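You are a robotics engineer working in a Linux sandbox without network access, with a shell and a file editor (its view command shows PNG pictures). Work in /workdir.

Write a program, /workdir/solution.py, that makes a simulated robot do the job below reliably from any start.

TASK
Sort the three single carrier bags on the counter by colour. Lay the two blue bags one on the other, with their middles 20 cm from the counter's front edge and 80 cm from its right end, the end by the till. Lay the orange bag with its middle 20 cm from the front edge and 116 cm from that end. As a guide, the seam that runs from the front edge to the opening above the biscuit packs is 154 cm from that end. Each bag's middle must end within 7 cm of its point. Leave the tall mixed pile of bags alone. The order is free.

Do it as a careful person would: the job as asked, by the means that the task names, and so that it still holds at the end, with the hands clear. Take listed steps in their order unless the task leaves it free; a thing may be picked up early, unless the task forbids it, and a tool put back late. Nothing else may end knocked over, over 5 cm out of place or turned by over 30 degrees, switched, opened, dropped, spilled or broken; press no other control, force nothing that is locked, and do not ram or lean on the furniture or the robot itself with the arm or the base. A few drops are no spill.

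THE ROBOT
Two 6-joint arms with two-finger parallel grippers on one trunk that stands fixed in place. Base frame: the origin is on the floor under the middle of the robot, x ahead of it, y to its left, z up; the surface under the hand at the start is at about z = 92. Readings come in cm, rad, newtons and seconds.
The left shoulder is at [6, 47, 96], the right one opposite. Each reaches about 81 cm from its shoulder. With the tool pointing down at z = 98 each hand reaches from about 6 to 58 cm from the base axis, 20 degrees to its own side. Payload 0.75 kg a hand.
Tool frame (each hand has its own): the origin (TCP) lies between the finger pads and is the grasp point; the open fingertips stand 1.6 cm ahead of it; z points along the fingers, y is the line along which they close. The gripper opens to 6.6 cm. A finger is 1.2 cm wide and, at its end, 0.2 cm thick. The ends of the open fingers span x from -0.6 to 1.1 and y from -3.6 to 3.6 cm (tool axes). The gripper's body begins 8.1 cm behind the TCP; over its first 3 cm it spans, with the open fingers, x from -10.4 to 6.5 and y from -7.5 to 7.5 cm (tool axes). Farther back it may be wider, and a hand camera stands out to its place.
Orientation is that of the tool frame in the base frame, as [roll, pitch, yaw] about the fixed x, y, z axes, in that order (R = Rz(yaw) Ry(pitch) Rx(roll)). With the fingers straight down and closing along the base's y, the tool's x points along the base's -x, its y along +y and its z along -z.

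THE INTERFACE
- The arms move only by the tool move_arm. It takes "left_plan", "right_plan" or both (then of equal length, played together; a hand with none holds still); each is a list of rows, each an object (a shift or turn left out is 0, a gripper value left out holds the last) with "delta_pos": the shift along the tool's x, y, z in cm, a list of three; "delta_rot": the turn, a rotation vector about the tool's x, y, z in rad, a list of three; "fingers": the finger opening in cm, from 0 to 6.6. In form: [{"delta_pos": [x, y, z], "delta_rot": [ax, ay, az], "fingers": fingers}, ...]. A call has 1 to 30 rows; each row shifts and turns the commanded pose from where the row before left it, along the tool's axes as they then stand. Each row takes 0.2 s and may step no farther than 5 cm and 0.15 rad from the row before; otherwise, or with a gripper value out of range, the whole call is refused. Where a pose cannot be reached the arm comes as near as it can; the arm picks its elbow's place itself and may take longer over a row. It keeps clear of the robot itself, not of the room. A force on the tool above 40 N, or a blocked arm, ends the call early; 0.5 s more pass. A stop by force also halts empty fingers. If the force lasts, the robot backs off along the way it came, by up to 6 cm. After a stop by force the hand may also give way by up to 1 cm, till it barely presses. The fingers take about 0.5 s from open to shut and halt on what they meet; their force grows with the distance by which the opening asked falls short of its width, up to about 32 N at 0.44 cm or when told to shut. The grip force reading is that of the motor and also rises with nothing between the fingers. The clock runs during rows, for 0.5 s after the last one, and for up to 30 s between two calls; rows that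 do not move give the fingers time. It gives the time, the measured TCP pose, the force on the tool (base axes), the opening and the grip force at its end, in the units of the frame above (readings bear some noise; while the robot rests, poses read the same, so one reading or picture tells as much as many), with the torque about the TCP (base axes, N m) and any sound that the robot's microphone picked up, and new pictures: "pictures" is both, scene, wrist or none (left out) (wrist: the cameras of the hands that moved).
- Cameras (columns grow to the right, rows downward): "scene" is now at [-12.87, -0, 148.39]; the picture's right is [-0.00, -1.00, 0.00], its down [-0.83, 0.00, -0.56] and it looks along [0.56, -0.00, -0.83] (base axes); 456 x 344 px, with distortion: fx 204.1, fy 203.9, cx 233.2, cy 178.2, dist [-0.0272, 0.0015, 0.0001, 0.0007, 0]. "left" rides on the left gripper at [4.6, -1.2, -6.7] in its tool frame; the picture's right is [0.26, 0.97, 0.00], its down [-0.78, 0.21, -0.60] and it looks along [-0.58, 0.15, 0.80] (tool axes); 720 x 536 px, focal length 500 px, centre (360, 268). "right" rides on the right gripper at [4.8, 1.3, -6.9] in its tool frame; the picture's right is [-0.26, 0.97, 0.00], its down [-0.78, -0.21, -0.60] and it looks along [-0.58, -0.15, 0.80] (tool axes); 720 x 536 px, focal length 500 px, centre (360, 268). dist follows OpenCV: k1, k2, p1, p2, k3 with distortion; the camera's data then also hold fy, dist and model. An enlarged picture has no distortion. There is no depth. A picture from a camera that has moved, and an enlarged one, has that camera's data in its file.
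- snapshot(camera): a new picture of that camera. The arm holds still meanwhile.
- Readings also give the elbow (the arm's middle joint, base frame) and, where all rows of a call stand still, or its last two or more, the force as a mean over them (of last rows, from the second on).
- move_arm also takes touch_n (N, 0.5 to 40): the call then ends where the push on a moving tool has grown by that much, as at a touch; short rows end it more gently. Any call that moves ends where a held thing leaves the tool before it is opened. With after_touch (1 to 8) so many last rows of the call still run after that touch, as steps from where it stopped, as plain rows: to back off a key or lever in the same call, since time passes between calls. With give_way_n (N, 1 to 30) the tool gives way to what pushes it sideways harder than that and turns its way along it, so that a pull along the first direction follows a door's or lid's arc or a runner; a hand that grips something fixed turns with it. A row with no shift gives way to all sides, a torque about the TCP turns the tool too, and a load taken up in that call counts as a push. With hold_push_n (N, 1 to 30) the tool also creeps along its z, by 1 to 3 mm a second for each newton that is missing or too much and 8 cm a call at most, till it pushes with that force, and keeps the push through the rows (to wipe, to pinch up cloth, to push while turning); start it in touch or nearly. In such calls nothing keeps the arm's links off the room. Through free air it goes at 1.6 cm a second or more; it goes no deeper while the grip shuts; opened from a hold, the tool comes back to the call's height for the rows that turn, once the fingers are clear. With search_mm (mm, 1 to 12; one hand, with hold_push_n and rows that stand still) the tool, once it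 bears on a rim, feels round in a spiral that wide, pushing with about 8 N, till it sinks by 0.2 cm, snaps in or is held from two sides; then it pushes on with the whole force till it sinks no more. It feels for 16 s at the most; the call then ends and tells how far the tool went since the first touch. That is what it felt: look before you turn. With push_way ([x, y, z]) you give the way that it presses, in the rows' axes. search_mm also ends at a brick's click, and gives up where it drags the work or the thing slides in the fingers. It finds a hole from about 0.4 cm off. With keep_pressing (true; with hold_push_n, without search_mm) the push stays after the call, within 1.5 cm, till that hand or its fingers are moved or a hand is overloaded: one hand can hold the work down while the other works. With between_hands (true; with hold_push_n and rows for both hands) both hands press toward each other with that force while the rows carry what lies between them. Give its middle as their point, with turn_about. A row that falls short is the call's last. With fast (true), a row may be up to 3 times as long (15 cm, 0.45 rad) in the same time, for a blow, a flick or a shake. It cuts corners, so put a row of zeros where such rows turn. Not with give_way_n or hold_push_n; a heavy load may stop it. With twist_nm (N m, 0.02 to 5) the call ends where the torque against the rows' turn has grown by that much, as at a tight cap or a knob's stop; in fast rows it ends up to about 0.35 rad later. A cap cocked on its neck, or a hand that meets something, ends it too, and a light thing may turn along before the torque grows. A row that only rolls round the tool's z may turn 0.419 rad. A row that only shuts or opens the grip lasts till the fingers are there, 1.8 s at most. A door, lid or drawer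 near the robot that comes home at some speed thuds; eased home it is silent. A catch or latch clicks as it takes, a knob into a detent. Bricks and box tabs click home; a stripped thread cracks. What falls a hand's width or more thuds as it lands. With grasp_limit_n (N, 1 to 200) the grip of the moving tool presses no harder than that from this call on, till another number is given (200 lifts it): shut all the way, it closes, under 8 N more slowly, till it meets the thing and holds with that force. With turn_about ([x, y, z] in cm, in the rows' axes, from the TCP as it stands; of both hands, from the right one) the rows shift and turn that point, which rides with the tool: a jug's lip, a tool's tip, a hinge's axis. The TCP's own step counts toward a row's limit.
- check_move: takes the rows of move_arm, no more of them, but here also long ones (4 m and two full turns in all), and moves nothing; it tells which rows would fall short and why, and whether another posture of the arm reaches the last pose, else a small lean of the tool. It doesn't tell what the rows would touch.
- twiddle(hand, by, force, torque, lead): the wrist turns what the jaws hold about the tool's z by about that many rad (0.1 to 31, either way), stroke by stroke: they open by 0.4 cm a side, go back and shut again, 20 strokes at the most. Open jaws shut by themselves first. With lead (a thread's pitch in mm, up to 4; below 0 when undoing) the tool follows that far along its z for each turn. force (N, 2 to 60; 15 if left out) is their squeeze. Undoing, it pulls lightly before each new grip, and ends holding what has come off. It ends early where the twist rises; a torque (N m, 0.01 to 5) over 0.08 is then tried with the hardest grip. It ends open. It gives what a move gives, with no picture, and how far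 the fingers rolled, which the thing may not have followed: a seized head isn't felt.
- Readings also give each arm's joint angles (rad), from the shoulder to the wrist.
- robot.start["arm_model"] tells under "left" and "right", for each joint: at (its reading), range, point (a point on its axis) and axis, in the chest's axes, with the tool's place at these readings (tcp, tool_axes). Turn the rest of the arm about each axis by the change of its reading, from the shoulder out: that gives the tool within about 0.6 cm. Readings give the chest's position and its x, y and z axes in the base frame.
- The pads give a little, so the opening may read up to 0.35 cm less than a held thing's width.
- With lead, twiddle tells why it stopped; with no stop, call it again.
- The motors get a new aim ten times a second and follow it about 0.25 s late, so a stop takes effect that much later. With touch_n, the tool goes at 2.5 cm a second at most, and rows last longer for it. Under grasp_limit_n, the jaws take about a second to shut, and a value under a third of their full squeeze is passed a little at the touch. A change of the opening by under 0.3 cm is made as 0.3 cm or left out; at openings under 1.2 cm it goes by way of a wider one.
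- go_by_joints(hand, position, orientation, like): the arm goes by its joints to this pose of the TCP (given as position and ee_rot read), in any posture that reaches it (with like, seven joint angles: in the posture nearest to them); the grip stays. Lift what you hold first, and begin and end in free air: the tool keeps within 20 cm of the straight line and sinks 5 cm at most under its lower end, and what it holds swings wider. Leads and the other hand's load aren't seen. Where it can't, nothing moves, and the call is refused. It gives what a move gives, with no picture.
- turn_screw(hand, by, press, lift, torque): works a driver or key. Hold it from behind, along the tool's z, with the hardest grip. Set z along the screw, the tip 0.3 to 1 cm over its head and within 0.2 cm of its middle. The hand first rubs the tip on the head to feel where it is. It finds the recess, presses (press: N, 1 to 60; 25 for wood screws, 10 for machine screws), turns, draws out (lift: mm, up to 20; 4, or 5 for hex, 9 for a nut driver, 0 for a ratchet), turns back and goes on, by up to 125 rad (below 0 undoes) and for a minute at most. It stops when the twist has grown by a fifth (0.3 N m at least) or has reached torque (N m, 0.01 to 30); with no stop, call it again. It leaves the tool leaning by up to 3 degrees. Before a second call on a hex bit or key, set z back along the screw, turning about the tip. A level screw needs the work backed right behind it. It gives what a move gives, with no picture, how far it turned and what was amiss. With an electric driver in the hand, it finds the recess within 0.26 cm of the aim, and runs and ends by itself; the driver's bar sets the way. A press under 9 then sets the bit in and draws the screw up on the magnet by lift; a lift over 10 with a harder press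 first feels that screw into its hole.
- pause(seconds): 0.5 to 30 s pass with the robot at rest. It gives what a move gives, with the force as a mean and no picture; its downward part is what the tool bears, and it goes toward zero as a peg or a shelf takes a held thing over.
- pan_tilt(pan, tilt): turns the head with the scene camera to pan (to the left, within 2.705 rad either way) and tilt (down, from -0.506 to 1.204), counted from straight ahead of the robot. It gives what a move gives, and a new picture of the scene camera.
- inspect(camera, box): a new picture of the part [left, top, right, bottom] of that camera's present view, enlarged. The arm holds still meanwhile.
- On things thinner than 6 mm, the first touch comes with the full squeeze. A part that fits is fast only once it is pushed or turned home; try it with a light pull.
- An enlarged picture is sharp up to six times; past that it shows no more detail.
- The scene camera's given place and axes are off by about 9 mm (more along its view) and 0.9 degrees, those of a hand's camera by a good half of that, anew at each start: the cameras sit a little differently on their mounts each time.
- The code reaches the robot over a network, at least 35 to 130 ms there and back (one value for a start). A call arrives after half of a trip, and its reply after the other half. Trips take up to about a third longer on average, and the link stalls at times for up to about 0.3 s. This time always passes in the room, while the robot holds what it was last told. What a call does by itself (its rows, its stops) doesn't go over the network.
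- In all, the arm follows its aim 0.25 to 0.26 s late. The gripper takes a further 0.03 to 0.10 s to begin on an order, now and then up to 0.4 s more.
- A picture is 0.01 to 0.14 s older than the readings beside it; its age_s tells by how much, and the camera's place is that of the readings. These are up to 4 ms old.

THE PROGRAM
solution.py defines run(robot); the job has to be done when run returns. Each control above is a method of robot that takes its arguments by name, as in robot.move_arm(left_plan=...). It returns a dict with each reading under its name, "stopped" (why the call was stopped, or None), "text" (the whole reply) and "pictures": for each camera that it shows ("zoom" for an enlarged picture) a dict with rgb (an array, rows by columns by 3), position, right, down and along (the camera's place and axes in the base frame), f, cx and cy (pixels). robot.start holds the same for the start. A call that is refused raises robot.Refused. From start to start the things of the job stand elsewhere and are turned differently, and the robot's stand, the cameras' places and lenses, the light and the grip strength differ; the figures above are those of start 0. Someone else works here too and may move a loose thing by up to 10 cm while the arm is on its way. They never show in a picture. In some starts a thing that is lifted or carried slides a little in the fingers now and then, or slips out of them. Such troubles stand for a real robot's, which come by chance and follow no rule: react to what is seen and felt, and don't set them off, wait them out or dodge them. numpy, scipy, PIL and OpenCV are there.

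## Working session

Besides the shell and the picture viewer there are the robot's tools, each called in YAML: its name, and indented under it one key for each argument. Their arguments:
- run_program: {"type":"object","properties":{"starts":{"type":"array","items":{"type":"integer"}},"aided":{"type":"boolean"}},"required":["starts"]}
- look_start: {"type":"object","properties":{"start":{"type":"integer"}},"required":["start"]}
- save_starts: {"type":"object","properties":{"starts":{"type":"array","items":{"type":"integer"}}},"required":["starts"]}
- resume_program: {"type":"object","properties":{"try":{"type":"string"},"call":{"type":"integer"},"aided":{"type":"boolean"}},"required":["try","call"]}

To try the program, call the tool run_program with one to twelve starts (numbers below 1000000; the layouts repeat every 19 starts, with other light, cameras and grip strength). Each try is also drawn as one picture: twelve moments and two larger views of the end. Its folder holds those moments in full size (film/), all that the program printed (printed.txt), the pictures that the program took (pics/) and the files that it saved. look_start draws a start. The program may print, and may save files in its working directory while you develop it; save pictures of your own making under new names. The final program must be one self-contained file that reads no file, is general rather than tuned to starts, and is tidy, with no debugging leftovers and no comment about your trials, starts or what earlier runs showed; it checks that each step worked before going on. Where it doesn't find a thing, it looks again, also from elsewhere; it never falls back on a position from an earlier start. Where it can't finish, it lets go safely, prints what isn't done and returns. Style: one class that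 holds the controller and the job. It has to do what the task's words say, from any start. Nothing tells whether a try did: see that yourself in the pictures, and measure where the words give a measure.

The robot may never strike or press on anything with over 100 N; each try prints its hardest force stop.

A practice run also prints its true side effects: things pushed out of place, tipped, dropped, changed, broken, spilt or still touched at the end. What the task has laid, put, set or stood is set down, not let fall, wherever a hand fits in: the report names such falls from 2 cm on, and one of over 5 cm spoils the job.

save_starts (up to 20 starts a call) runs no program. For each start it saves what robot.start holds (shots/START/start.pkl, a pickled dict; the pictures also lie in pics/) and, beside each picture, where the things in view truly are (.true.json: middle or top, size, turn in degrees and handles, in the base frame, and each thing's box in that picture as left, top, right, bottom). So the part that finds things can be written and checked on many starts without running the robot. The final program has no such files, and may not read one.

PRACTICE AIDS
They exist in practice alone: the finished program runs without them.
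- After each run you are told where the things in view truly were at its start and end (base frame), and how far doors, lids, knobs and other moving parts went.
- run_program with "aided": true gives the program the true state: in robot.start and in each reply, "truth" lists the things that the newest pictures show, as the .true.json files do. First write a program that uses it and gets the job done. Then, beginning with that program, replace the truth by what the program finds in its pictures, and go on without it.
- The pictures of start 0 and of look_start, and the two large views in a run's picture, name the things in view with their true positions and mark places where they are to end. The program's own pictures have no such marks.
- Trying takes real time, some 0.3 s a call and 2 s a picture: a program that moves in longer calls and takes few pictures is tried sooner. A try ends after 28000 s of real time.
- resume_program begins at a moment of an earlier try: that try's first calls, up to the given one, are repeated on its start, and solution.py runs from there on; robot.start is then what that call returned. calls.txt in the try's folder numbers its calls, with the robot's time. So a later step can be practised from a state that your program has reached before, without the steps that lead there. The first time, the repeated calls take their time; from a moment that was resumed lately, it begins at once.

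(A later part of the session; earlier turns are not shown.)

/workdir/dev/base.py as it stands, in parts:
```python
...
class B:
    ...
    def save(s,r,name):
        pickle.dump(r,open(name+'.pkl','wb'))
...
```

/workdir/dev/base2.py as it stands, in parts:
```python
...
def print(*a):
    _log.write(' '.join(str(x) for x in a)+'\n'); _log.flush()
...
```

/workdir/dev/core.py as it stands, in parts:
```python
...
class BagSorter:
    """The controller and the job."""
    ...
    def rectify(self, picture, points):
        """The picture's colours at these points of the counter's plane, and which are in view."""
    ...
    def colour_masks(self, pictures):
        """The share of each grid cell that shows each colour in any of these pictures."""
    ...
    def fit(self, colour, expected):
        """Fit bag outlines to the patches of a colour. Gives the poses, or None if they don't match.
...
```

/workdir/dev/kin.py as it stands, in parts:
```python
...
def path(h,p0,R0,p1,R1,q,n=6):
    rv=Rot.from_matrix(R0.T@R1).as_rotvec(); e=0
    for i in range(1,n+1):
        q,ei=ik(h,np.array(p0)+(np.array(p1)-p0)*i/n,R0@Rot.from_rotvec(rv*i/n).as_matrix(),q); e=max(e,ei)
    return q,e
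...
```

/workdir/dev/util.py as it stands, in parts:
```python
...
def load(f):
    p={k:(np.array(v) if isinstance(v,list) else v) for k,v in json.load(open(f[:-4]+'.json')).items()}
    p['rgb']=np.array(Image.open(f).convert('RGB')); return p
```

View /workdir/m.png

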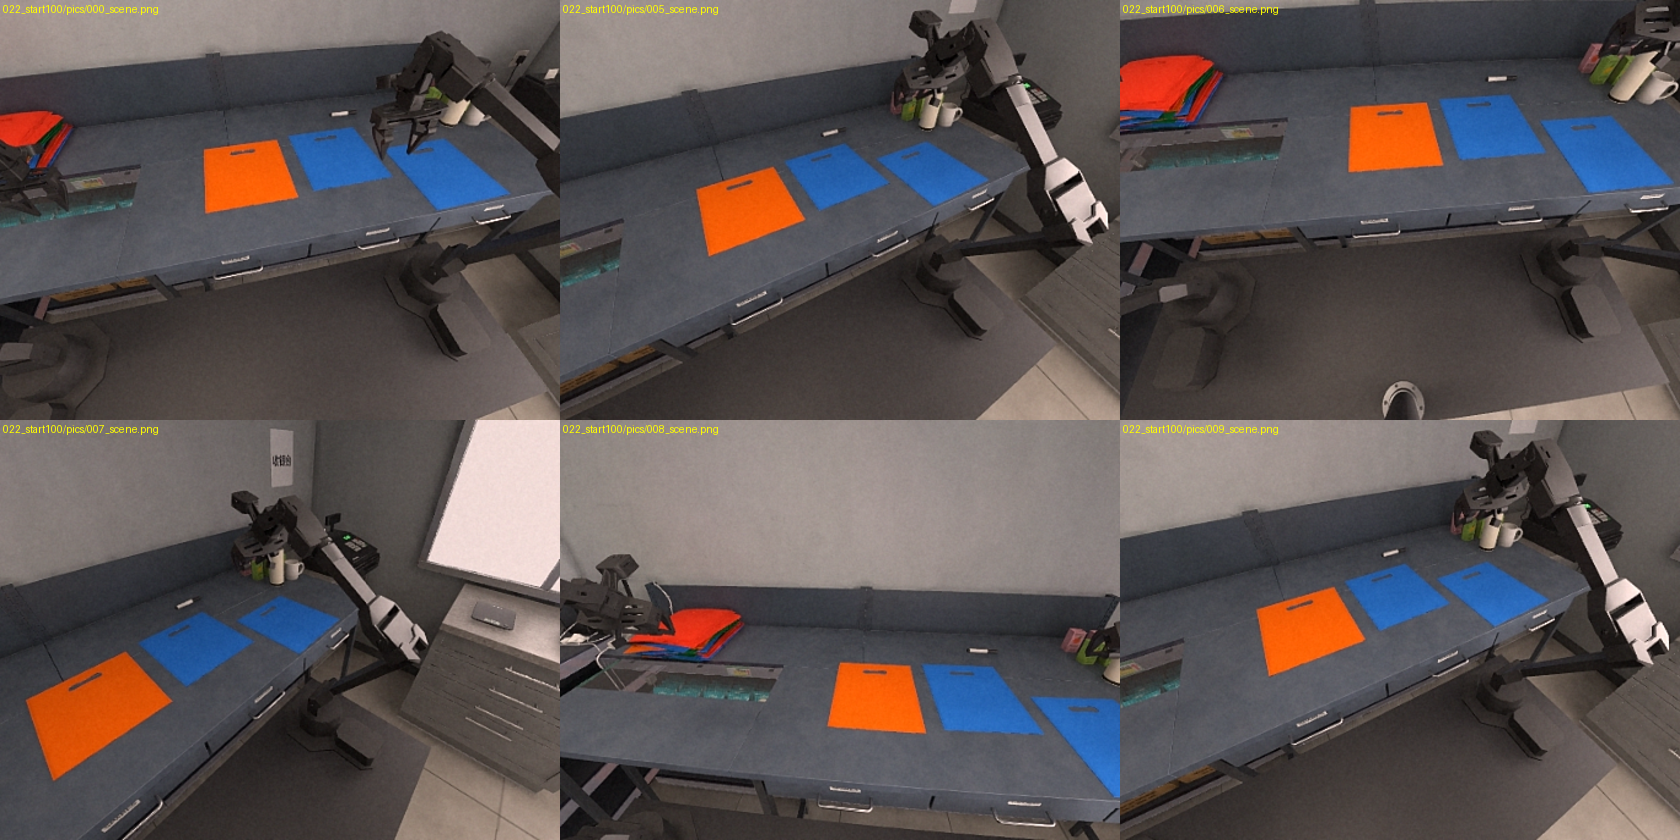

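```bash
cd /workdir && cat dev/core.py
```

```text
"""Sort three carrier bags on a counter by colour.

The head camera finds the bags, the counter's front edge and the seam. A bag is moved by sliding it
under a fingertip. To get one blue bag onto the other, it is slid a little over the front edge,
gripped there and drawn low across the other. After every move the robot looks again and chooses
its next move from what it sees.

Lengths are in cm and angles in rad. A bag's pose is [x, y, yaw] in the base frame, with yaw along
its long side.
"""
from collections import Counter

import cv2
import numpy as np
from scipy import ndimage
from scipy.optimize import least_squares
from scipy.signal import find_peaks
from scipy.spatial import KDTree
from scipy.spatial.transform import Rotation

COUNTER_Z = 92.0
BAG_SIZE = np.array([34.2, 29.5])
SEAM_FROM_END = 154.0
GOAL_FROM_EDGE = 20.0
GOAL_FROM_END = {"blue": 80.0, "orange": 116.0}
COLOUR = {"orange": "orange", "lower": "blue", "upper": "blue"}

SHOULDER = {"left": np.array([6.0, 47.0]), "right": np.array([6.0, -47.0])}
TIP_LENGTH = 1.6        # from the TCP to the fingertips
UPRIGHT_REACH = 50.0    # from the shoulder, with the tool pointing down
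LEANING_REACH = 66.0    # the same, with the tool leaning outward
HAND_CLEARANCE = 20.0   # from the fingertip to things that stand on the counter
PUSH = 5.0              # N, on a bag that is slid
DRAG_RADIUS = 16.0      # friction resists a bag's turning as if it acted this far from its middle
OVERHANG = 6.5          # of a bag that is to be gripped
MAX_MOVES = 30

WORK_VIEW = (-0.5, 0.8)                                     # pan and tilt of the head
OTHER_VIEWS = [(-0.1, 1.0), (-0.85, 0.65), (0.1, 0.5)]
COUNTER_VIEWS = [[(0.6, 0.75), (-0.1, 1.0)], [(0.8, 0.8), (0.2, 0.9)], [(0.45, 0.85), (-0.3, 0.9)]]


class BagSorter:
    """The controller and the job."""

    def __init__(self, robot):
        self.robot = robot
        self.reading = robot.start
        self.mount = np.zeros(6)    # turn and shift of the head camera on its mount
        self.grid = self.plane(np.arange(0.0, 100.0), np.arange(-130.0, 60.0))
        self.masks = {}             # colour -> share of each grid cell that shows it
        self.bags = {}              # "orange", "lower", "upper" -> pose
        self.clutter = None         # grid cells that show other things
        self.edge_x = None          # where the front edge crosses y = 0
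        self.edge_yaw = None
        self.goals = {}
        self.laid = False           # whether the upper bag has been put over the lower one
        self.tries = Counter()

    # ------------------------------------------------------------------ geometry

    @staticmethod
    def plane(xs, ys):
        return np.stack(np.meshgrid(xs, ys, indexing="ij"), -1)

    @staticmethod
    def turned(points, yaw):
        c, s = np.cos(yaw), np.sin(yaw)
        return np.asarray(points, float) @ np.array([[c, s], [-s, c]])

    @staticmethod
    def least_turn(yaw):
        """The smallest turn that does to a bag's outline what this one does."""
        return (yaw + np.pi / 2) % np.pi - np.pi / 2

    def depth(self, points, pose):
        """How far points lie inside the outline of a bag; negative outside."""
        gap = BAG_SIZE / 2 - np.abs(self.turned(points - pose[:2], -pose[2]))
        return np.minimum(gap[..., 0], gap[..., 1])

    def carried(self, points, start, end):
        """Where points of a bag go when it moves from one pose to another."""
        return end[:2] + self.turned(points - start[:2], end[2] - start[2])

    def middle(self, names):
        """The mean pose of some bags."""
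        poses = np.array([self.bags[name] for name in names])
        poses[:, 2] = poses[0, 2] + self.least_turn(poses[:, 2] - poses[0, 2])
        return poses.mean(0)

    def overlapping(self, a, b):
        return np.minimum(self.depth(self.grid, a), self.depth(self.grid, b)).max() > 1.2

    def on_counter(self, inward, along):
        """The pose of a bag that lies square, given in the axes of the front edge."""
        return np.r_[[self.edge_x, 0] + self.turned([inward, along], self.edge_yaw), self.edge_yaw]

    def from_edge(self, points):
        """Points in the axes of the front edge: inward from it, and along it to the left."""
        return self.turned(points - [self.edge_x, 0], -self.edge_yaw)

    def near(self, pose, target, distance, angle=np.pi):
        return (np.linalg.norm(pose[:2] - target[:2]) <= distance
                and abs(self.least_turn(pose[2] - target[2])) <= angle)

    # ------------------------------------------------------------------ arms

    @staticmethod
    def tool(heading=0.0, lean=0.0, spin=0.0):
        """Tool axes: pointing down, leaning toward a heading, spun about the fingers."""
        return Rotation.from_euler("ZYZ", [heading, -lean, spin]) * Rotation.from_euler("y", np.pi)

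    def position(self, hand):
        return np.array(self.reading[hand + "_position"])

    def orientation(self, hand):
        return Rotation.from_euler("xyz", self.reading[hand + "_ee_rot"])

    def shift(self, hand, by, axes=None, step=4.0, rows=1, fingers=None, **options):
        """Move the tool in a straight line; tell whether the call ran to its end."""
        start = self.orientation(hand)
        turn = np.zeros(3) if axes is None else (start.inv() * axes).as_rotvec()
        rows = max(rows, int(np.ceil(max(np.linalg.norm(by) / step, np.linalg.norm(turn) / 0.12))))
        plan = []
        for i in range(rows):
            now = start * Rotation.from_rotvec(turn * i / rows)
            plan.append({"delta_pos": (now.inv().apply(by) / rows).tolist(),
                         "delta_rot": (turn / rows).tolist()})
            if fingers is not None:
                plan[-1]["fingers"] = fingers
        for first in range(0, rows, 30):
            self.reading = self.robot.move_arm(**{hand + "_plan": plan[first:first + 30]}, **options)
            if self.reading["stopped"]:
                return False
        return True

    def reach(self, hand, target, axes=None, tolerance=2.0, **options):
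        """Move the tool through free air to a pose; tell whether it got there."""
        for _ in range(2):
            if not self.shift(hand, target - self.position(hand), axes, **options):
                return False
            if np.linalg.norm(target - self.position(hand)) <= tolerance:
                return True
        return False

    def park(self, hand):
        """Lift the hand off the counter and take it out of the head camera's view."""
        for _ in range(3):
            if self.position(hand)[2] < COUNTER_Z + 12:
                self.shift(hand, [0, 0, 7], step=2.5)
            if self.reach(hand, np.r_[SHOULDER[hand] + [26, 0], 128], self.tool(lean=0.8), tolerance=4):
                return
        raise RuntimeError(f"the {hand} arm can't get clear of the counter")

    # ------------------------------------------------------------------ head camera

    def view(self, pan, tilt):
        return self.robot.pan_tilt(pan=pan, tilt=tilt)["pictures"]["scene"]

    def close_view(self, pan, tilt):
        height, width = self.view(pan, tilt)["rgb"].shape[:2]
        box = [width // 4, height // 4, 3 * width // 4, 3 * height // 4]
        return self.robot.inspect(camera="scene", box=box)["pictures"]["zoom"]

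    @staticmethod
    def lens(picture):
        matrix = [[picture["f"], 0, picture["cx"]], [0, picture.get("fy", picture["f"]), picture["cy"]], [0, 0, 1]]
        return np.array(matrix, float), np.array(picture.get("dist", np.zeros(5)), float)

    @staticmethod
    def camera(picture, mount):
        """The camera's place and axes, corrected for how it sits on its mount."""
        axes = np.array([picture["right"], picture["down"], picture["along"]], float).T
        return picture["position"] + axes @ mount[3:], axes @ Rotation.from_rotvec(mount[:3]).as_matrix()

    def rectify(self, picture, points):
        """The picture's colours at these points of the counter's plane, and which are in view."""
        place, axes = self.camera(picture, self.mount)
        matrix, (k1, k2, p1, p2, k3) = self.lens(picture)
        rays = (np.dstack([points, np.full(points.shape[:2], COUNTER_Z)]) - place) @ axes
        x, y = (rays[..., i] / np.maximum(rays[..., 2], 1.0) for i in (0, 1))
        r2 = x * x + y * y
        radial = 1 + r2 * (k1 + r2 * (k2 + r2 * k3))
        u = matrix[0, 0] * (x * radial + 2 * p1 * x * y + p2 * (r2 + 2 * x * x)) + matrix[0, 2]
        v = matrix[1, 1] * (y * radial + 2 * p2 * x * y + p1 * (r2 + 2 * y * y)) + matrix[1, 2]
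        height, width = picture["rgb"].shape[:2]
        seen = (r2 < 4) & (u > 1) & (u < width - 2) & (v > 1) & (v < height - 2)
        u, v = (np.where(seen, a, 0).astype(np.float32) for a in (u, v))
        return cv2.remap(picture["rgb"].astype(np.float32), u, v, cv2.INTER_LINEAR), seen

    @staticmethod
    def shows(rgb, colour):
        red, blue = (ndimage.gaussian_filter(rgb[..., i], 1.5) for i in (0, 2))
        tint = (blue - red) / (blue + red + 20)
        return tint > 0.42 if colour == "blue" else tint < -0.3

    def colour_masks(self, pictures):
        """The share of each grid cell that shows each colour in any of these pictures."""
        fine = np.repeat(np.repeat(self.grid, 3, 0), 3, 1)
        fine += np.tile(self.plane(*[np.array([-1, 0, 1]) / 3] * 2), self.grid.shape[:2] + (1,))
        masks = {colour: np.zeros(self.grid.shape[:2]) for colour in GOAL_FROM_END}
        for picture in pictures:
            rgb, seen = self.rectify(picture, fine)
            for colour, mask in masks.items():
                found = (self.shows(rgb, colour) & seen).astype(np.float32)
                np.maximum(mask, cv2.resize(found, mask.shape[::-1], interpolation=cv2.INTER_AREA), out=mask)
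        return masks

    def fit(self, colour, expected):
        """Fit bag outlines to the patches of a colour. Gives the poses, or None if they don't match.

        Bags of one colour are told apart by the poses that they are expected in.
        """
        count = 2 if colour == "blue" else 1
        other = self.masks["orange" if colour == "blue" else "blue"]
        labels, _ = ndimage.label(self.masks[colour] > 0.5)
        sizes = np.bincount(labels.ravel())[1:]
        biggest = [i + 1 for i in np.argsort(-sizes)[:count] if sizes[i] > 0.3 * BAG_SIZE.prod()]
        if not biggest:
            return None
        patch = np.isin(labels, biggest)
        region = ndimage.binary_dilation(patch, iterations=8) & (other < 0.1)
        points, shown = self.grid[region], self.masks[colour][region]

        def misfit(poses):
            depth = np.max([self.depth(points, pose) for pose in poses.reshape(-1, 3)], axis=0)
            return np.clip(0.5 + depth / 1.5, 0, 1) - shown

        cells = self.grid[patch]
        parts = np.array_split(cells[np.argsort(-cells[:, 1])], count)
        guesses = [np.array([np.r_[part.mean(0), yaw] for part in parts]) for yaw in (0, -0.7, 0.7, 1.5)]
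        if expected is not None:
            random = np.random.default_rng(0)
            guesses = [expected] + guesses + list(expected + random.normal(size=(6, count, 3)) * [4, 4, 0.25])
        best, lowest = None, np.inf
        for guess in guesses:
            result = least_squares(misfit, guess.ravel(), x_scale=[1, 1, 0.07] * count, max_nfev=40, ftol=1e-4)
            poses = result.x.reshape(-1, 3)
            for order in (poses, poses[::-1]):
                if expected is None:
                    surprise = 0.1 * (order[-1, 1] - order[0, 1])
                else:
                    surprise = 0.3 * (np.linalg.norm((order - expected)[:, :2], axis=1).sum()
                                      + 15 * np.abs(self.least_turn((order - expected)[:, 2])).sum())
                if result.cost + surprise < lowest:
                    best, lowest = order.copy(), result.cost + surprise
        covered = np.any([self.depth(self.grid, pose) > 0 for pose in best], axis=0) & (other < 0.5)
        best[:, 2] = self.least_turn(best[:, 2])
        return best if (covered & patch).sum() > 0.85 * (covered | patch).sum() else None

    def look(self):
        """Find the three bags, with more views where one doesn't show them."""
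        pictures = []
        for view in [WORK_VIEW] + OTHER_VIEWS + [WORK_VIEW]:
            pictures.append(self.view(*view))
            self.masks = self.colour_masks(pictures)
            known = self.bags
            orange = self.fit("orange", np.array([known["orange"]]) if known else None)
            blue = self.fit("blue", np.array([known["lower"], known["upper"]]) if known else None)
            if orange is not None and blue is not None:
                self.bags = {"orange": orange[0], "lower": blue[0], "upper": blue[1]}
                self.find_clutter(pictures[0])
                if view != WORK_VIEW:
                    self.view(*WORK_VIEW)
                return
        raise RuntimeError("the three bags can't be seen lying flat on the counter")

    def find_clutter(self, picture):
        """Note what stands out bright from the counter and is not one of the bags."""
        rgb, seen = self.rectify(picture, self.grid)
        grey = ndimage.gaussian_filter(rgb.mean(-1), 0.7)
        bare = seen & np.all([self.depth(self.grid, pose) < -3 for pose in self.bags.values()], axis=0)
        self.clutter = self.grid[bare & (grey > 1.8 * np.median(grey[bare]))]

    def undisturbed(self, name):
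        """Whether the newest picture shows no bag round this one where there was none before."""
        colour = COLOUR[name]
        before = np.any([self.depth(self.grid, pose) > -1.5 for pose in self.bags.values()], axis=0)
        before |= ndimage.binary_dilation(self.masks[colour] > 0.5)
        around = self.depth(self.grid, self.bags[name]) > -12
        now = self.colour_masks([self.reading["pictures"]["scene"]])[colour]
        return now[around & ~before].sum() < 15

    def calibrate(self, pictures):
        """Find how the head camera sits on its mount: all views must agree on the bags' outlines."""
        def grounded(picture, rays, mount):
            place, axes = self.camera(picture, mount)
            rays = rays @ axes.T
            return (place + rays * ((COUNTER_Z - place[2]) / rays[:, 2:]))[:, :2]

        outlines = []
        for picture in pictures:
            rgb = cv2.resize(picture["rgb"].astype(np.float32), None, fx=3, fy=3)
            for colour in GOAL_FROM_END:
                found = self.shows(rgb, colour)
                rows, columns = np.nonzero((found & ~ndimage.binary_erosion(found, border_value=1)))
                if len(rows) < 100:
                    continue
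                pixels = (np.c_[columns, rows][::7] + 0.5) / 3 - 0.5
                rays = cv2.undistortPoints(pixels[:, None], *self.lens(picture))[:, 0]
                rays = np.c_[rays, np.ones(len(rays))]
                points = grounded(picture, rays, self.mount)
                names = [name for name in self.bags if COLOUR[name] == colour]
                gaps = np.abs([self.depth(points, self.bags[name]) for name in names]).min(0)
                outlines.append((picture, rays[gaps < 4], [list(self.bags).index(name) for name in names]))

        def misfit(x):
            poses = x[6:].reshape(-1, 3)
            gaps = np.concatenate([
                np.max([self.depth(grounded(picture, rays, x[:6]), poses[i]) for i in indices], axis=0)
                for picture, rays, indices in outlines])
            return np.r_[gaps / np.sqrt(1 + (gaps / 0.6) ** 2), np.degrees(x[:3]), x[3:6]]

        start = np.r_[self.mount, np.ravel(list(self.bags.values()))]
        x = least_squares(misfit, start, x_scale=[0.01] * 3 + [1] * 3 + [1, 1, 0.05] * 3, max_nfev=60).x
        if np.abs(x[:3]).max() < 0.06 and np.abs(x[3:6]).max() < 4:
            self.mount = x[:6]

    def find_front_edge(self, pictures):
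        """The first long straight line across the way from the counter's top toward the robot."""
        xs, ys = np.arange(8, 45, 0.125), np.arange(-50, 80, 0.5)
        points = self.plane(xs, ys)
        bare = np.all([self.depth(points, pose) < -1.5 for pose in self.bags.values()], axis=0)
        total, count = np.zeros(bare.shape), np.zeros(bare.shape)
        for picture in pictures:
            rgb, seen = self.rectify(picture, points)
            usable = ndimage.minimum_filter(seen & bare, (9, 9))
            total += usable * np.abs(ndimage.gaussian_filter(np.log(rgb.mean(-1) + 20), (1.5, 3), order=(1, 0)))
            count += usable
        slope = np.ma.array(total / np.maximum(count, 1), mask=count == 0)
        profiles = {}
        for yaw in np.arange(-0.15, 0.15, 0.002):
            rows = np.arange(len(xs))[:, None] - np.round(ys * np.tan(yaw) / 0.125).astype(int)
            lines = slope[np.clip(rows, 0, len(xs) - 1), np.arange(len(ys))]
            profiles[yaw] = np.where(lines.count(1) > 80, np.ma.median(lines, axis=1).filled(np.nan), np.nan)
        yaw = max(profiles, key=lambda key: np.nansum(np.diff(profiles[key]) ** 2))
        if np.isnan(profiles[yaw]).all():
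            return False
        peaks, _ = find_peaks(np.nan_to_num(profiles[yaw]), height=5 * np.nanpercentile(profiles[yaw], 20))
        if len(peaks) == 0:
            return False
        self.edge_x, self.edge_yaw = xs[peaks[-1]], yaw
        return True

    def find_seam(self, picture):
        """How far along the front edge the seam lies: a thin line that leads to the opening's end."""
        inward, along = np.arange(2, 45, 0.25), np.arange(-10, 90, 0.125)
        points = [self.edge_x, 0] + self.turned(self.plane(inward, along), self.edge_yaw)
        rgb, seen = self.rectify(picture, points)
        seen &= np.all([self.depth(points, pose) < -1.5 for pose in self.bags.values()], axis=0)
        band = inward < 20
        if not seen[band].any():
            return None
        relative = (rgb + 10) / (np.median(rgb[band][seen[band]], axis=0) + 10)
        red, green, blue = (ndimage.gaussian_filter(relative[..., i], (2, 3)) for i in range(3))
        packs = seen & (green > 1.2 * red) & (green > blue)
        columns = np.nonzero(ndimage.binary_opening(packs.sum(0) > 8, np.ones(9)))[0]
        if len(columns) < 100:
            return None
        grey = np.log(rgb[band].mean(-1) + 20)
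        line = np.abs(ndimage.gaussian_filter(grey, (8, 1.2), order=(0, 2))).mean(0)
        usable = ndimage.minimum_filter(seen[band].all(0), 17)
        close = usable & (np.abs(along - along[columns[0]]) < 3)
        if not close.any() or line[close].max() < 5 * np.median(line[usable]):
            return None
        return along[close][line[close].argmax()]

    def survey(self):
        """Calibrate the head camera, find the bags and the counter, and work out the goals."""
        self.look()
        self.calibrate([self.view(*view) for view in OTHER_VIEWS + [(0.6, 0.75), WORK_VIEW]])
        self.look()
        for views in COUNTER_VIEWS:
            pictures = [self.close_view(*view) for view in views]
            seam = self.find_seam(pictures[0]) if self.find_front_edge(pictures) else None
            if seam is not None:
                for colour, from_end in GOAL_FROM_END.items():
                    self.goals[colour] = self.on_counter(GOAL_FROM_EDGE, seam - SEAM_FROM_END + from_end)
                return
        raise RuntimeError("the counter's front edge and seam can't be found")

    # ------------------------------------------------------------------ moving a bag

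    def room(self, names, end):
        """For each grid cell, the room that a fingertip has there to slide these bags and no other."""
        room = ndimage.distance_transform_edt(self.masks[COLOUR[names[0]]] > 0.5) - 0.3
        for name, pose in self.bags.items():
            room = np.minimum(room, self.depth(self.grid, pose) * (1 if name in names else -1))
        if names == ["upper"]:
            ends = self.carried(self.grid, self.bags["upper"], end)
            room = np.minimum(room, -self.depth(ends, self.bags["lower"]))
        return room

    @staticmethod
    def swing(levers, ways):
        """How far a bag turns when a spot at this lever from its middle is dragged this way."""
        lever = np.linalg.norm(levers, axis=1)
        angle = np.arctan2(levers[:, 1], levers[:, 0]) - np.arctan2(ways[:, 1], ways[:, 0])
        angle = (angle + np.pi) % (2 * np.pi) - np.pi
        fading = np.exp(-np.linalg.norm(ways, axis=1) * lever / (DRAG_RADIUS ** 2 + lever ** 2))
        return 2 * np.arctan(np.tan(angle / 2) * fading) - angle

    def choose_press(self, start, end, room):
        """The hand and the spot for a slide.

        The bag pivots under the fingertip, so the spot decides how it turns. The spot also needs
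        room round it, the counter below it and a hand that reaches it.
        """
        spots, room = self.grid[room > 1.2], room[room > 1.2]
        ends = self.carried(spots, start, end)
        levers = spots - start[:2]
        lever = np.linalg.norm(levers, axis=1)
        miss = np.abs(self.swing(levers, ends - spots) - (end[2] - start[2])) * np.hypot(lever, DRAG_RADIUS)
        inward = np.minimum(self.from_edge(spots)[:, 0], self.from_edge(ends)[:, 0])
        clutter = self.clutter[self.from_edge(self.clutter)[:, 0] > 5]
        clearance = KDTree(clutter).query(np.stack([spots, (spots + ends) / 2, ends]))[0].min(0)
        merit = 1.5 * np.minimum(np.minimum(room, inward - 2), 3.5) - miss - 0.03 * lever
        merit -= np.maximum(HAND_CLEARANCE - clearance, 0)
        choices = []
        for hand, shoulder in SHOULDER.items():
            far = np.maximum(*(np.linalg.norm(p - shoulder, axis=1) for p in (spots, ends)))
            score = merit - 0.15 * np.maximum(far - UPRIGHT_REACH, 0)
            score[(far > LEANING_REACH) | (inward < 2.5)] = -np.inf
            if np.isfinite(score).any():
                choices.append((score.max(), hand, spots[score.argmax()], far[score.argmax()]))
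        if not choices:
            raise RuntimeError("a bag lies where no fingertip can hold it")
        return max(choices, key=lambda choice: choice[0])[1:]

    def slide(self, names, end, room=None):
        """Press a fingertip on a bag, or on both bags of a stack, and slide to a pose.

        Tells whether the slide was made.
        """
        start = self.middle(names)
        end = np.r_[end[:2], start[2] + self.least_turn(end[2] - start[2])]
        hand, spot, far = self.choose_press(start, end, self.room(names, end) if room is None else room)
        way = self.carried(spot, start, end) - spot
        outward = spot + way / 2 - SHOULDER[hand]
        axes = self.tool(np.arctan2(outward[1], outward[0]), 0.044 * max(far - UPRIGHT_REACH, 0))
        touch = np.r_[spot, COUNTER_Z] - axes.apply([0, 0, TIP_LENGTH])
        press = {"hold_push_n": PUSH, "push_way": axes.inv().apply([0, 0, -1]).tolist()}
        made = (self.reach(hand, touch + [0, 0, 5], axes, fingers=0)
                and self.reach(hand, touch + [0, 0, 0.5], axes, rows=4)
                and self.shift(hand, np.zeros(3), rows=6, pictures="scene", **press)
                and self.position(hand)[2] < touch[2] + 1.5
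                and self.undisturbed(names[0])
                and self.shift(hand, np.r_[way, 0], step=1.2, **press))
        self.park(hand)
        if made:
            for name in names:
                pose = self.bags[name]
                self.bags[name] = np.r_[self.carried(pose[:2], start, end), pose[2] + end[2] - start[2]]
        return made

    def holds_bag(self):
        return 0.07 < self.reading["right_opening"] < 1.0

    def draw_across(self):
        """Grip the upper bag where it overhangs, draw a corner over the lower bag and set it down."""
        hand, upper, lower = "right", self.bags["upper"], self.bags["lower"]

        def by_rim(inward, height):
            return np.r_[upper[:2] + self.turned([inward - BAG_SIZE[0] / 2, 0], upper[2]), COUNTER_Z + height]

        gripping = self.tool(self.edge_yaw, 0.78, -np.pi / 2)
        carrying = self.tool(self.edge_yaw - 0.17, 0.44, -np.pi / 2)
        landing = self.on_counter(1, self.from_edge(lower[:2])[1] - BAG_SIZE[1] / 2 - 4)[:2]
        if (self.reach(hand, by_rim(6, 20), gripping, fingers=6.6)
                and self.reach(hand, by_rim(-3, 9), gripping, pictures="scene")
                and self.undisturbed("upper")
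                and self.reach(hand, by_rim(-3, 1), gripping, step=2.5)
                and self.reach(hand, by_rim(2, 0.8), gripping, step=1.5)):
            self.shift(hand, np.zeros(3), fingers=0)
            self.laid = self.holds_bag()
            for place, axes in ((by_rim(2, 4.5), gripping), (by_rim(6, 5.5), carrying),
                                (np.r_[landing, COUNTER_Z + 5.5], carrying)):
                if not (self.holds_bag() and self.reach(hand, place, axes, step=1.0)):
                    break
            if self.holds_bag():
                self.reach(hand, np.r_[self.position(hand)[:2], COUNTER_Z + 2.3], step=1.0)
            self.shift(hand, np.zeros(3), fingers=3)
            self.shift(hand, np.r_[self.turned([-4, 0], self.edge_yaw), 2], step=1.5)
        self.park(hand)

    def square_up(self):
        """Slide the upper bag, which lies partly on the lower one, fully onto it.

        Once they overlap by much, the lower bag is dragged along. So the upper one is first brought
        into line while they overlap little, and then pushed straight on, past the mark. The two end
        slightly apart, since the fingertip needs a strip that has bare counter below it.
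        """
        upper, lower = self.bags["upper"], self.bags["lower"]
        aside = self.turned(upper[:2] - lower[:2], -lower[2])[1]

        def beside(distance):
            return np.r_[lower[:2] + self.turned([0, np.sign(aside) * distance], lower[2]),
                         upper[2] + self.least_turn(lower[2] - upper[2])]

        if self.needs("line", upper, beside(abs(aside)), 2.5, 0.1):
            self.slide(["upper"], beside(21))
        else:
            way = min(abs(aside) - 4 + 1.8 * (min(abs(aside), 14) - 4), 18)
            if self.slide(["upper"], beside(abs(aside) - way), self.room(["upper"], beside(4.5))):
                self.bags["lower"] = beside(min(abs(aside) - way - 4, 0))

    # ------------------------------------------------------------------ the job

    def needs(self, step, pose, target, distance, angle):
        """Whether a step is still to be done. Each try makes it less particular about the angle."""
        if self.near(pose, target, distance, angle * min(1 + 0.4 * self.tries[step], 3)):
            return False
        self.tries[step] += 1
        return True

    def start_stack(self):
        """Make the next move toward getting one blue bag to overlap the other.

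        The lower bag will be dragged to the left, so it waits to the right of its goal and the
        orange bag to the left of its own. The upper one waits at the edge, where the right hand has
        room for it beside its shoulder.
        """
        along = self.from_edge(self.goals["blue"][:2])[1] - 7
        aside = self.on_counter(GOAL_FROM_EDGE, self.from_edge(self.goals["orange"][:2])[1] + 9)
        bed = self.on_counter(GOAL_FROM_EDGE, along)
        ledge = self.on_counter(BAG_SIZE[0] / 2 - OVERHANG,
                                min(along - BAG_SIZE[1] - 4, SHOULDER["right"][1] - 20))
        if self.needs("aside", self.bags["orange"], aside, 3, 0.15):
            self.slide(["orange"], aside)
        elif self.needs("ledge", self.bags["upper"], ledge, 1.8, 0.08):
            self.slide(["upper"], ledge)
        elif self.needs("bed", self.bags["lower"], bed, 2, 0.08):
            self.slide(["lower"], bed)
        else:
            self.draw_across()

    def next_move(self):
        """Make the move that the bags' poses call for; tell whether one was needed."""
        orange, lower, upper = (self.bags[name] for name in ("orange", "lower", "upper"))
        stack = ["lower", "upper"]
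        self.laid = self.laid and self.overlapping(upper, lower)
        if not self.laid:
            self.start_stack()
        elif self.needs("square", upper, lower, 5.5 if self.tries["square"] < 8 else 8, 0.1):
            self.square_up()
        elif self.needs("stack", self.middle(stack), self.goals["blue"], 1.5, 0.07):
            self.slide(stack, self.goals["blue"])
        elif self.needs("orange", orange, self.goals["orange"], 1.5, 0.07):
            self.slide(["orange"], self.goals["orange"])
        else:
            return False
        return True

    def report(self):
        for name, pose in self.bags.items():
            if self.goals and not self.near(pose, self.goals[COLOUR[name]], 5):
                print(f"A {COLOUR[name]} bag was last seen away from its place.")

    def let_go(self):
        for hand in SHOULDER:
            try:
                self.shift(hand, np.zeros(3), fingers=6.6)
                self.park(hand)
            except (RuntimeError, self.robot.Refused) as trouble:
                print(f"The {hand} hand may not be clear: {trouble}.")

    def run(self):
        try:
            for hand in SHOULDER:
                self.park(hand)
            self.survey()
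            for _ in range(MAX_MOVES):
                if not self.next_move():
                    print("Done: the blue bags lie stacked in their place and the orange bag in its own.")
                    return
                self.look()
            raise RuntimeError("the bags don't come to rest where they belong")
        except (RuntimeError, self.robot.Refused) as trouble:
            print(f"The bags are not sorted: {trouble}.")
            self.report()
            self.let_go()


def run(robot):
    BagSorter(robot).run()
```

```bash
cd /workdir && cat dev/hook.py; cat dev/util.py; cat dev/t1.py; cat dev/t2.py; cat dev/sum.sh; ls dev runs
```

```text
# ---- development logging
import pickle
_log=open('log.txt','w')
def L(*a): _log.write(' '.join(str(x) for x in a)+'\n'); _log.flush()
np.set_printoptions(suppress=True,precision=1)
def _f(p): return '(%.1f %.1f %.0f)'%(p[0],p[1],np.degrees(p[2]))
def _truth(r):
    o=[]
    for t in r.get('truth',[]):
        if t['name']=='carrier bag':
            c=np.array(t['own_corners']); d=c[3]-c[0]+c[2]-c[1]
            o.append((-c[:,1].mean(),_f([*c.mean(0)[:2],np.arctan2(d[1],d[0])])+' z%.1f/%.1f o%.2f'%(c[:,2].min(),t['top_z'],t['lies_open'])))
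    return ' '.join(x[1] for x in sorted(o))
class Dbg(BagSorter):
    def view(s,pan,tilt):
        r=s.robot.pan_tilt(pan=pan,tilt=tilt); s._r=r; return r['pictures']['scene']
    def look(s):
        super().look(); L('LOOK t=%.0f'%s._r['time'],*[k+_f(v) for k,v in s.bags.items()],'\n   TRUE' if _truth(s._r) else '',_truth(s._r))
    def survey(s):
        super().survey(); L('mount',np.degrees(s.mount[:3]),s.mount[3:],'edge',s.edge_x,np.degrees(s.edge_yaw).round(1),{k:_f(v) for k,v in s.goals.items()})
    def slide(s,name,end,*a):
        L('SLIDE',name,_f(end),len(a)); return super().slide(name,end,*a)
    def choose_press(s,*a):
        o=super().choose_press(*a); L('   press',o[0],o[1],'far %.0f'%o[2],'lever',o[1]-a[0][:2],'way',s.carried(o[1],a[0],a[1])-o[1],'swing',np.degrees(s.swing((o[1]-a[0][:2])[None],(s.carried(o[1],a[0],a[1])-o[1])[None]))); return o
    def draw_across(s):
        L('DRAW'); s._v=True; super().draw_across(); s._v=False
    def undisturbed(s,name):
        colour = COLOUR[name]
        before = np.any([s.depth(s.grid, pose) > -1.5 for pose in s.bags.values()], axis=0)
        before |= ndimage.binary_dilation(s.masks[colour] > 0.5)
        around = s.depth(s.grid, s.bags[name]) > -12
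        now = s.colour_masks([s.reading["pictures"]["scene"]])[colour]
        o=super().undisturbed(name); L('   undisturbed',o,now[around & ~before].sum().round(1)); return o
    _v=False
    def shift(s,hand,by,*a,**k):
        t=s.position(hand)+by; o=super().shift(hand,by,*a,**k); r=s.reading
        extra=[l[:200] for l in r['text'].split('\n') if l and not l.startswith(('time','left_','right_','chest','head pan','left joints','right joints'))]
        if s._v or extra or not o or 'hold_push_n' in k or np.linalg.norm(t-s.position(hand))>2:
            L('     ',hand[0],t,'->',s.position(hand),'F',r[hand+'_contact_force'],'op',r[hand+'_opening'],r['stopped'] or '',extra or '')
            if s._v and _truth(r): L('           ',_truth(r))
        return o
def run(robot):
    Dbg(robot).run()
import numpy as np, cv2, pickle, json
from PIL import Image
def project(p,P):
    d=np.asarray(P,float)-p['position']
    z=d@p['along']; x=d@p['right']/z; y=d@p['down']/z
    if 'dist' in p:
        k1,k2,p1,p2,k3=p['dist']; r2=x*x+y*y
        g=1+k1*r2+k2*r2*r2+k3*r2**3
        x,y=x*g+2*p1*x*y+p2*(r2+2*x*x), y*g+p1*(r2+2*y*y)+2*p2*x*y
    u=p['f']*x+p['cx']; v=p.get('fy',p['f'])*y+p['cy']
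    u[z<1]=-1e4
    return u,v
def ortho(p,x0=10,x1=110,y0=-130,y1=90,s=8,z=92):
    X,Y=np.meshgrid(x1-np.arange(int((x1-x0)*s))/s,y1-np.arange(int((y1-y0)*s))/s,indexing='ij')
    u,v=project(p,np.stack([X,Y,np.full_like(X,z)],-1))
    return cv2.remap(p['rgb'],u.astype('f4'),v.astype('f4'),cv2.INTER_CUBIC)
def load(f):
    p={k:(np.array(v) if isinstance(v,list) else v) for k,v in json.load(open(f[:-4]+'.json')).items()}
    p['rgb']=np.array(Image.open(f).convert('RGB')); return p
import sys,glob,pickle,time; sys.path.insert(0,'dev')
from core import *
np.set_printoptions(suppress=True,precision=2)
class R: start={}
fs=sorted(glob.glob('runs/016*/D.pkl'))
for f in fs:
    D=pickle.load(open(f,'rb')); P=lambda k:D[k]['pictures']['zoom' if 'z' in k else 'scene']
    T=sorted([t for t in D['truth'] if t['name']=='carrier bag'],key=lambda t:-t['centre'][1])
    tb=[]
    for t in T:
        c=np.array(t['own_corners'])[:,:2]; d=c[3]-c[0]+c[2]-c[1]; tb.append([*c.mean(0),np.arctan2(d[1],d[0])])
    tb=np.array(tb)
    s=BagSorter(R); s.view=lambda *a:P('W')
    t0=time.time(); s.look(); t1=time.time()
    s.calibrate([P(k) for k in 'LMWR']); t2=time.time(); s.look(); t3=time.time()
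    print(f,np.degrees(s.mount[:3]),s.mount[3:],((np.array(list(s.bags.values()))-tb)*[1,1,57.3]).round(1).tolist())
    ok=s.find_front_edge([P('Lz'),P('M')]); t4=time.time()
    seam=s.find_seam(P('Lz'))
    print('    edge',ok,s.edge_x-(tb[0,0]-56.4+23),np.degrees(s.edge_yaw),'seam',seam and seam-(tb[0,1]+39),s.debug2,np.diff([t0,t1,t2,t3,t4,time.time()]))
    xs,p=s.debug; p=np.nan_to_num(p/np.nanpercentile(p,20)); k,_=find_peaks(p,height=1.4); print('    ',[(float(round(xs[i]-(tb[0,0]-56.4+23),1)),float(round(p[i],1))) for i in k[::-1][:6]])
import sys,glob,pickle,time; sys.path.insert(0,'dev')
from core import *
from PIL import Image
class R: start={}
ims=[]
for f in sorted(glob.glob('runs/016*/D.pkl')):
    D=pickle.load(open(f,'rb')); P=lambda k:D[k]['pictures']['zoom' if 'z' in k else 'scene']
    s=BagSorter(R); s.view=lambda *a:P('W'); s.look()
    rgb,_=s.rectify(P('W'),s.grid); c=(s.clutter-s.grid[0,0]).astype(int); rgb[c[:,0],c[:,1]]=[255,0,255]
    ims.append(cv2.resize(rgb[::-1,::-1].astype('u1'),None,fx=3,fy=3,interpolation=0))
Image.fromarray(np.vstack([np.hstack(ims[:3]),np.hstack(ims[3:])])).save('m.png')
print(KDTree(np.zeros((0,2))).query(np.zeros((3,2,2)))[0].min(0))
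for f in runs/$1*/log.txt; do echo == $f $(grep -c -e SLIDE $f) slides $(grep -c DRAW $f) draws; grep -e 'undisturbed False' $f; grep -e "\['" $f | grep '^      ' | cut -c1-300; grep mount $f; tail -1 $f; done
dev:
base.py
base2.py
cal.py
cal2.py
cal3.py
core.py
cs.py
hook.py
k2.py
k3.py
k4.py
kin.py
mont.py
o.py
sum.sh
t1.py
t2.py
util.py
x1.py

runs:
002_start1
003_start0
004_start0
005_start0
006_start0
006_start4
007_start4
008_start4
009_start0
009_start4
010_start0
010_start4
011_start0
011_start4
012_start0
013_start0
014_start0
015_start0
016_start1
016_start12
016_start15
016_start17
016_start5
016_start7
017_start0
018_start0
018_start1
018_start5
019_start0
020_start0
021_start11
021_start2
021_start4
022_start100
022_start101
022_start102
022_start103
022_start104
022_start105
022_start106
022_start107
```

```bash
cd /workdir && ls runs/022_start100/pics; cat > dev/t3.py <<'EOF'
import sys,glob; sys.path.insert(0,'dev')
from core import *
from util import load
from PIL import Image
class R: start={}
fs=sorted(glob.glob('runs/022_start100/pics/00[5-9]_scene.png'))
ims=[]
for f in fs:
    p=load(f); s=BagSorter(R)
    s.masks=s.colour_masks([p])
    o=s.fit('orange',None); b=s.fit('blue',None)
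    print(f,o,b,[m.sum() for m in s.masks.values()])
    rgb,seen=s.rectify(p,s.grid)
    a=np.dstack([s.masks['orange'],0*seen,s.masks['blue']])*255
    ims.append(np.hstack([cv2.resize(x[::-1,::-1].astype('u1'),None,fx=3,fy=3,interpolation=0) for x in (rgb,a)]))
Image.fromarray(np.vstack(ims[:4])).save('m.png')
EOF
python3 dev/t3.py
```

```text
000_left.json
000_left.png
000_right.json
000_right.png
000_scene.json
000_scene.png
005_scene.json
005_scene.png
006_scene.json
006_scene.png
007_scene.json
007_scene.png
008_scene.json
008_scene.png
009_scene.json
009_scene.png
runs/022_start100/pics/005_scene.png None [[ 6.31577287e+01 -3.94439923e+01  1.78993541e-02]
 [ 4.55698927e+01 -7.60646531e+01  2.81356742e-02]] [np.float64(2091.0000027492642), np.float64(1274.5555578023195)]
runs/022_start100/pics/006_scene.png None [[ 6.27648262e+01 -3.89784768e+01  1.98616478e-02]
 [ 4.51509303e+01 -7.50792335e+01  2.71304344e-02]] [np.float64(2060.1111144945025), np.float64(1295.3333356827497)]
runs/022_start100/pics/007_scene.png [[ 5.95159382e+01 -3.06399939e+00  3.99600362e-03]] [[ 6.26236690e+01 -3.96120521e+01  2.65817104e-02]
 [ 4.55502691e+01 -7.63965169e+01  3.07779375e-02]] [np.float64(2093.555558219552), np.float64(1198.5555569007993)]
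runs/022_start100/pics/008_scene.png None None [np.float64(1576.2222249284387), np.float64(1186.0000014156103)]
runs/022_start100/pics/009_scene.png None [[ 6.28247868e+01 -3.94484526e+01  1.87888411e-02]
 [ 4.55792925e+01 -7.60824657e+01  2.82782457e-02]] [np.float64(2093.77778044343), np.float64(1264.666669100523)]
```

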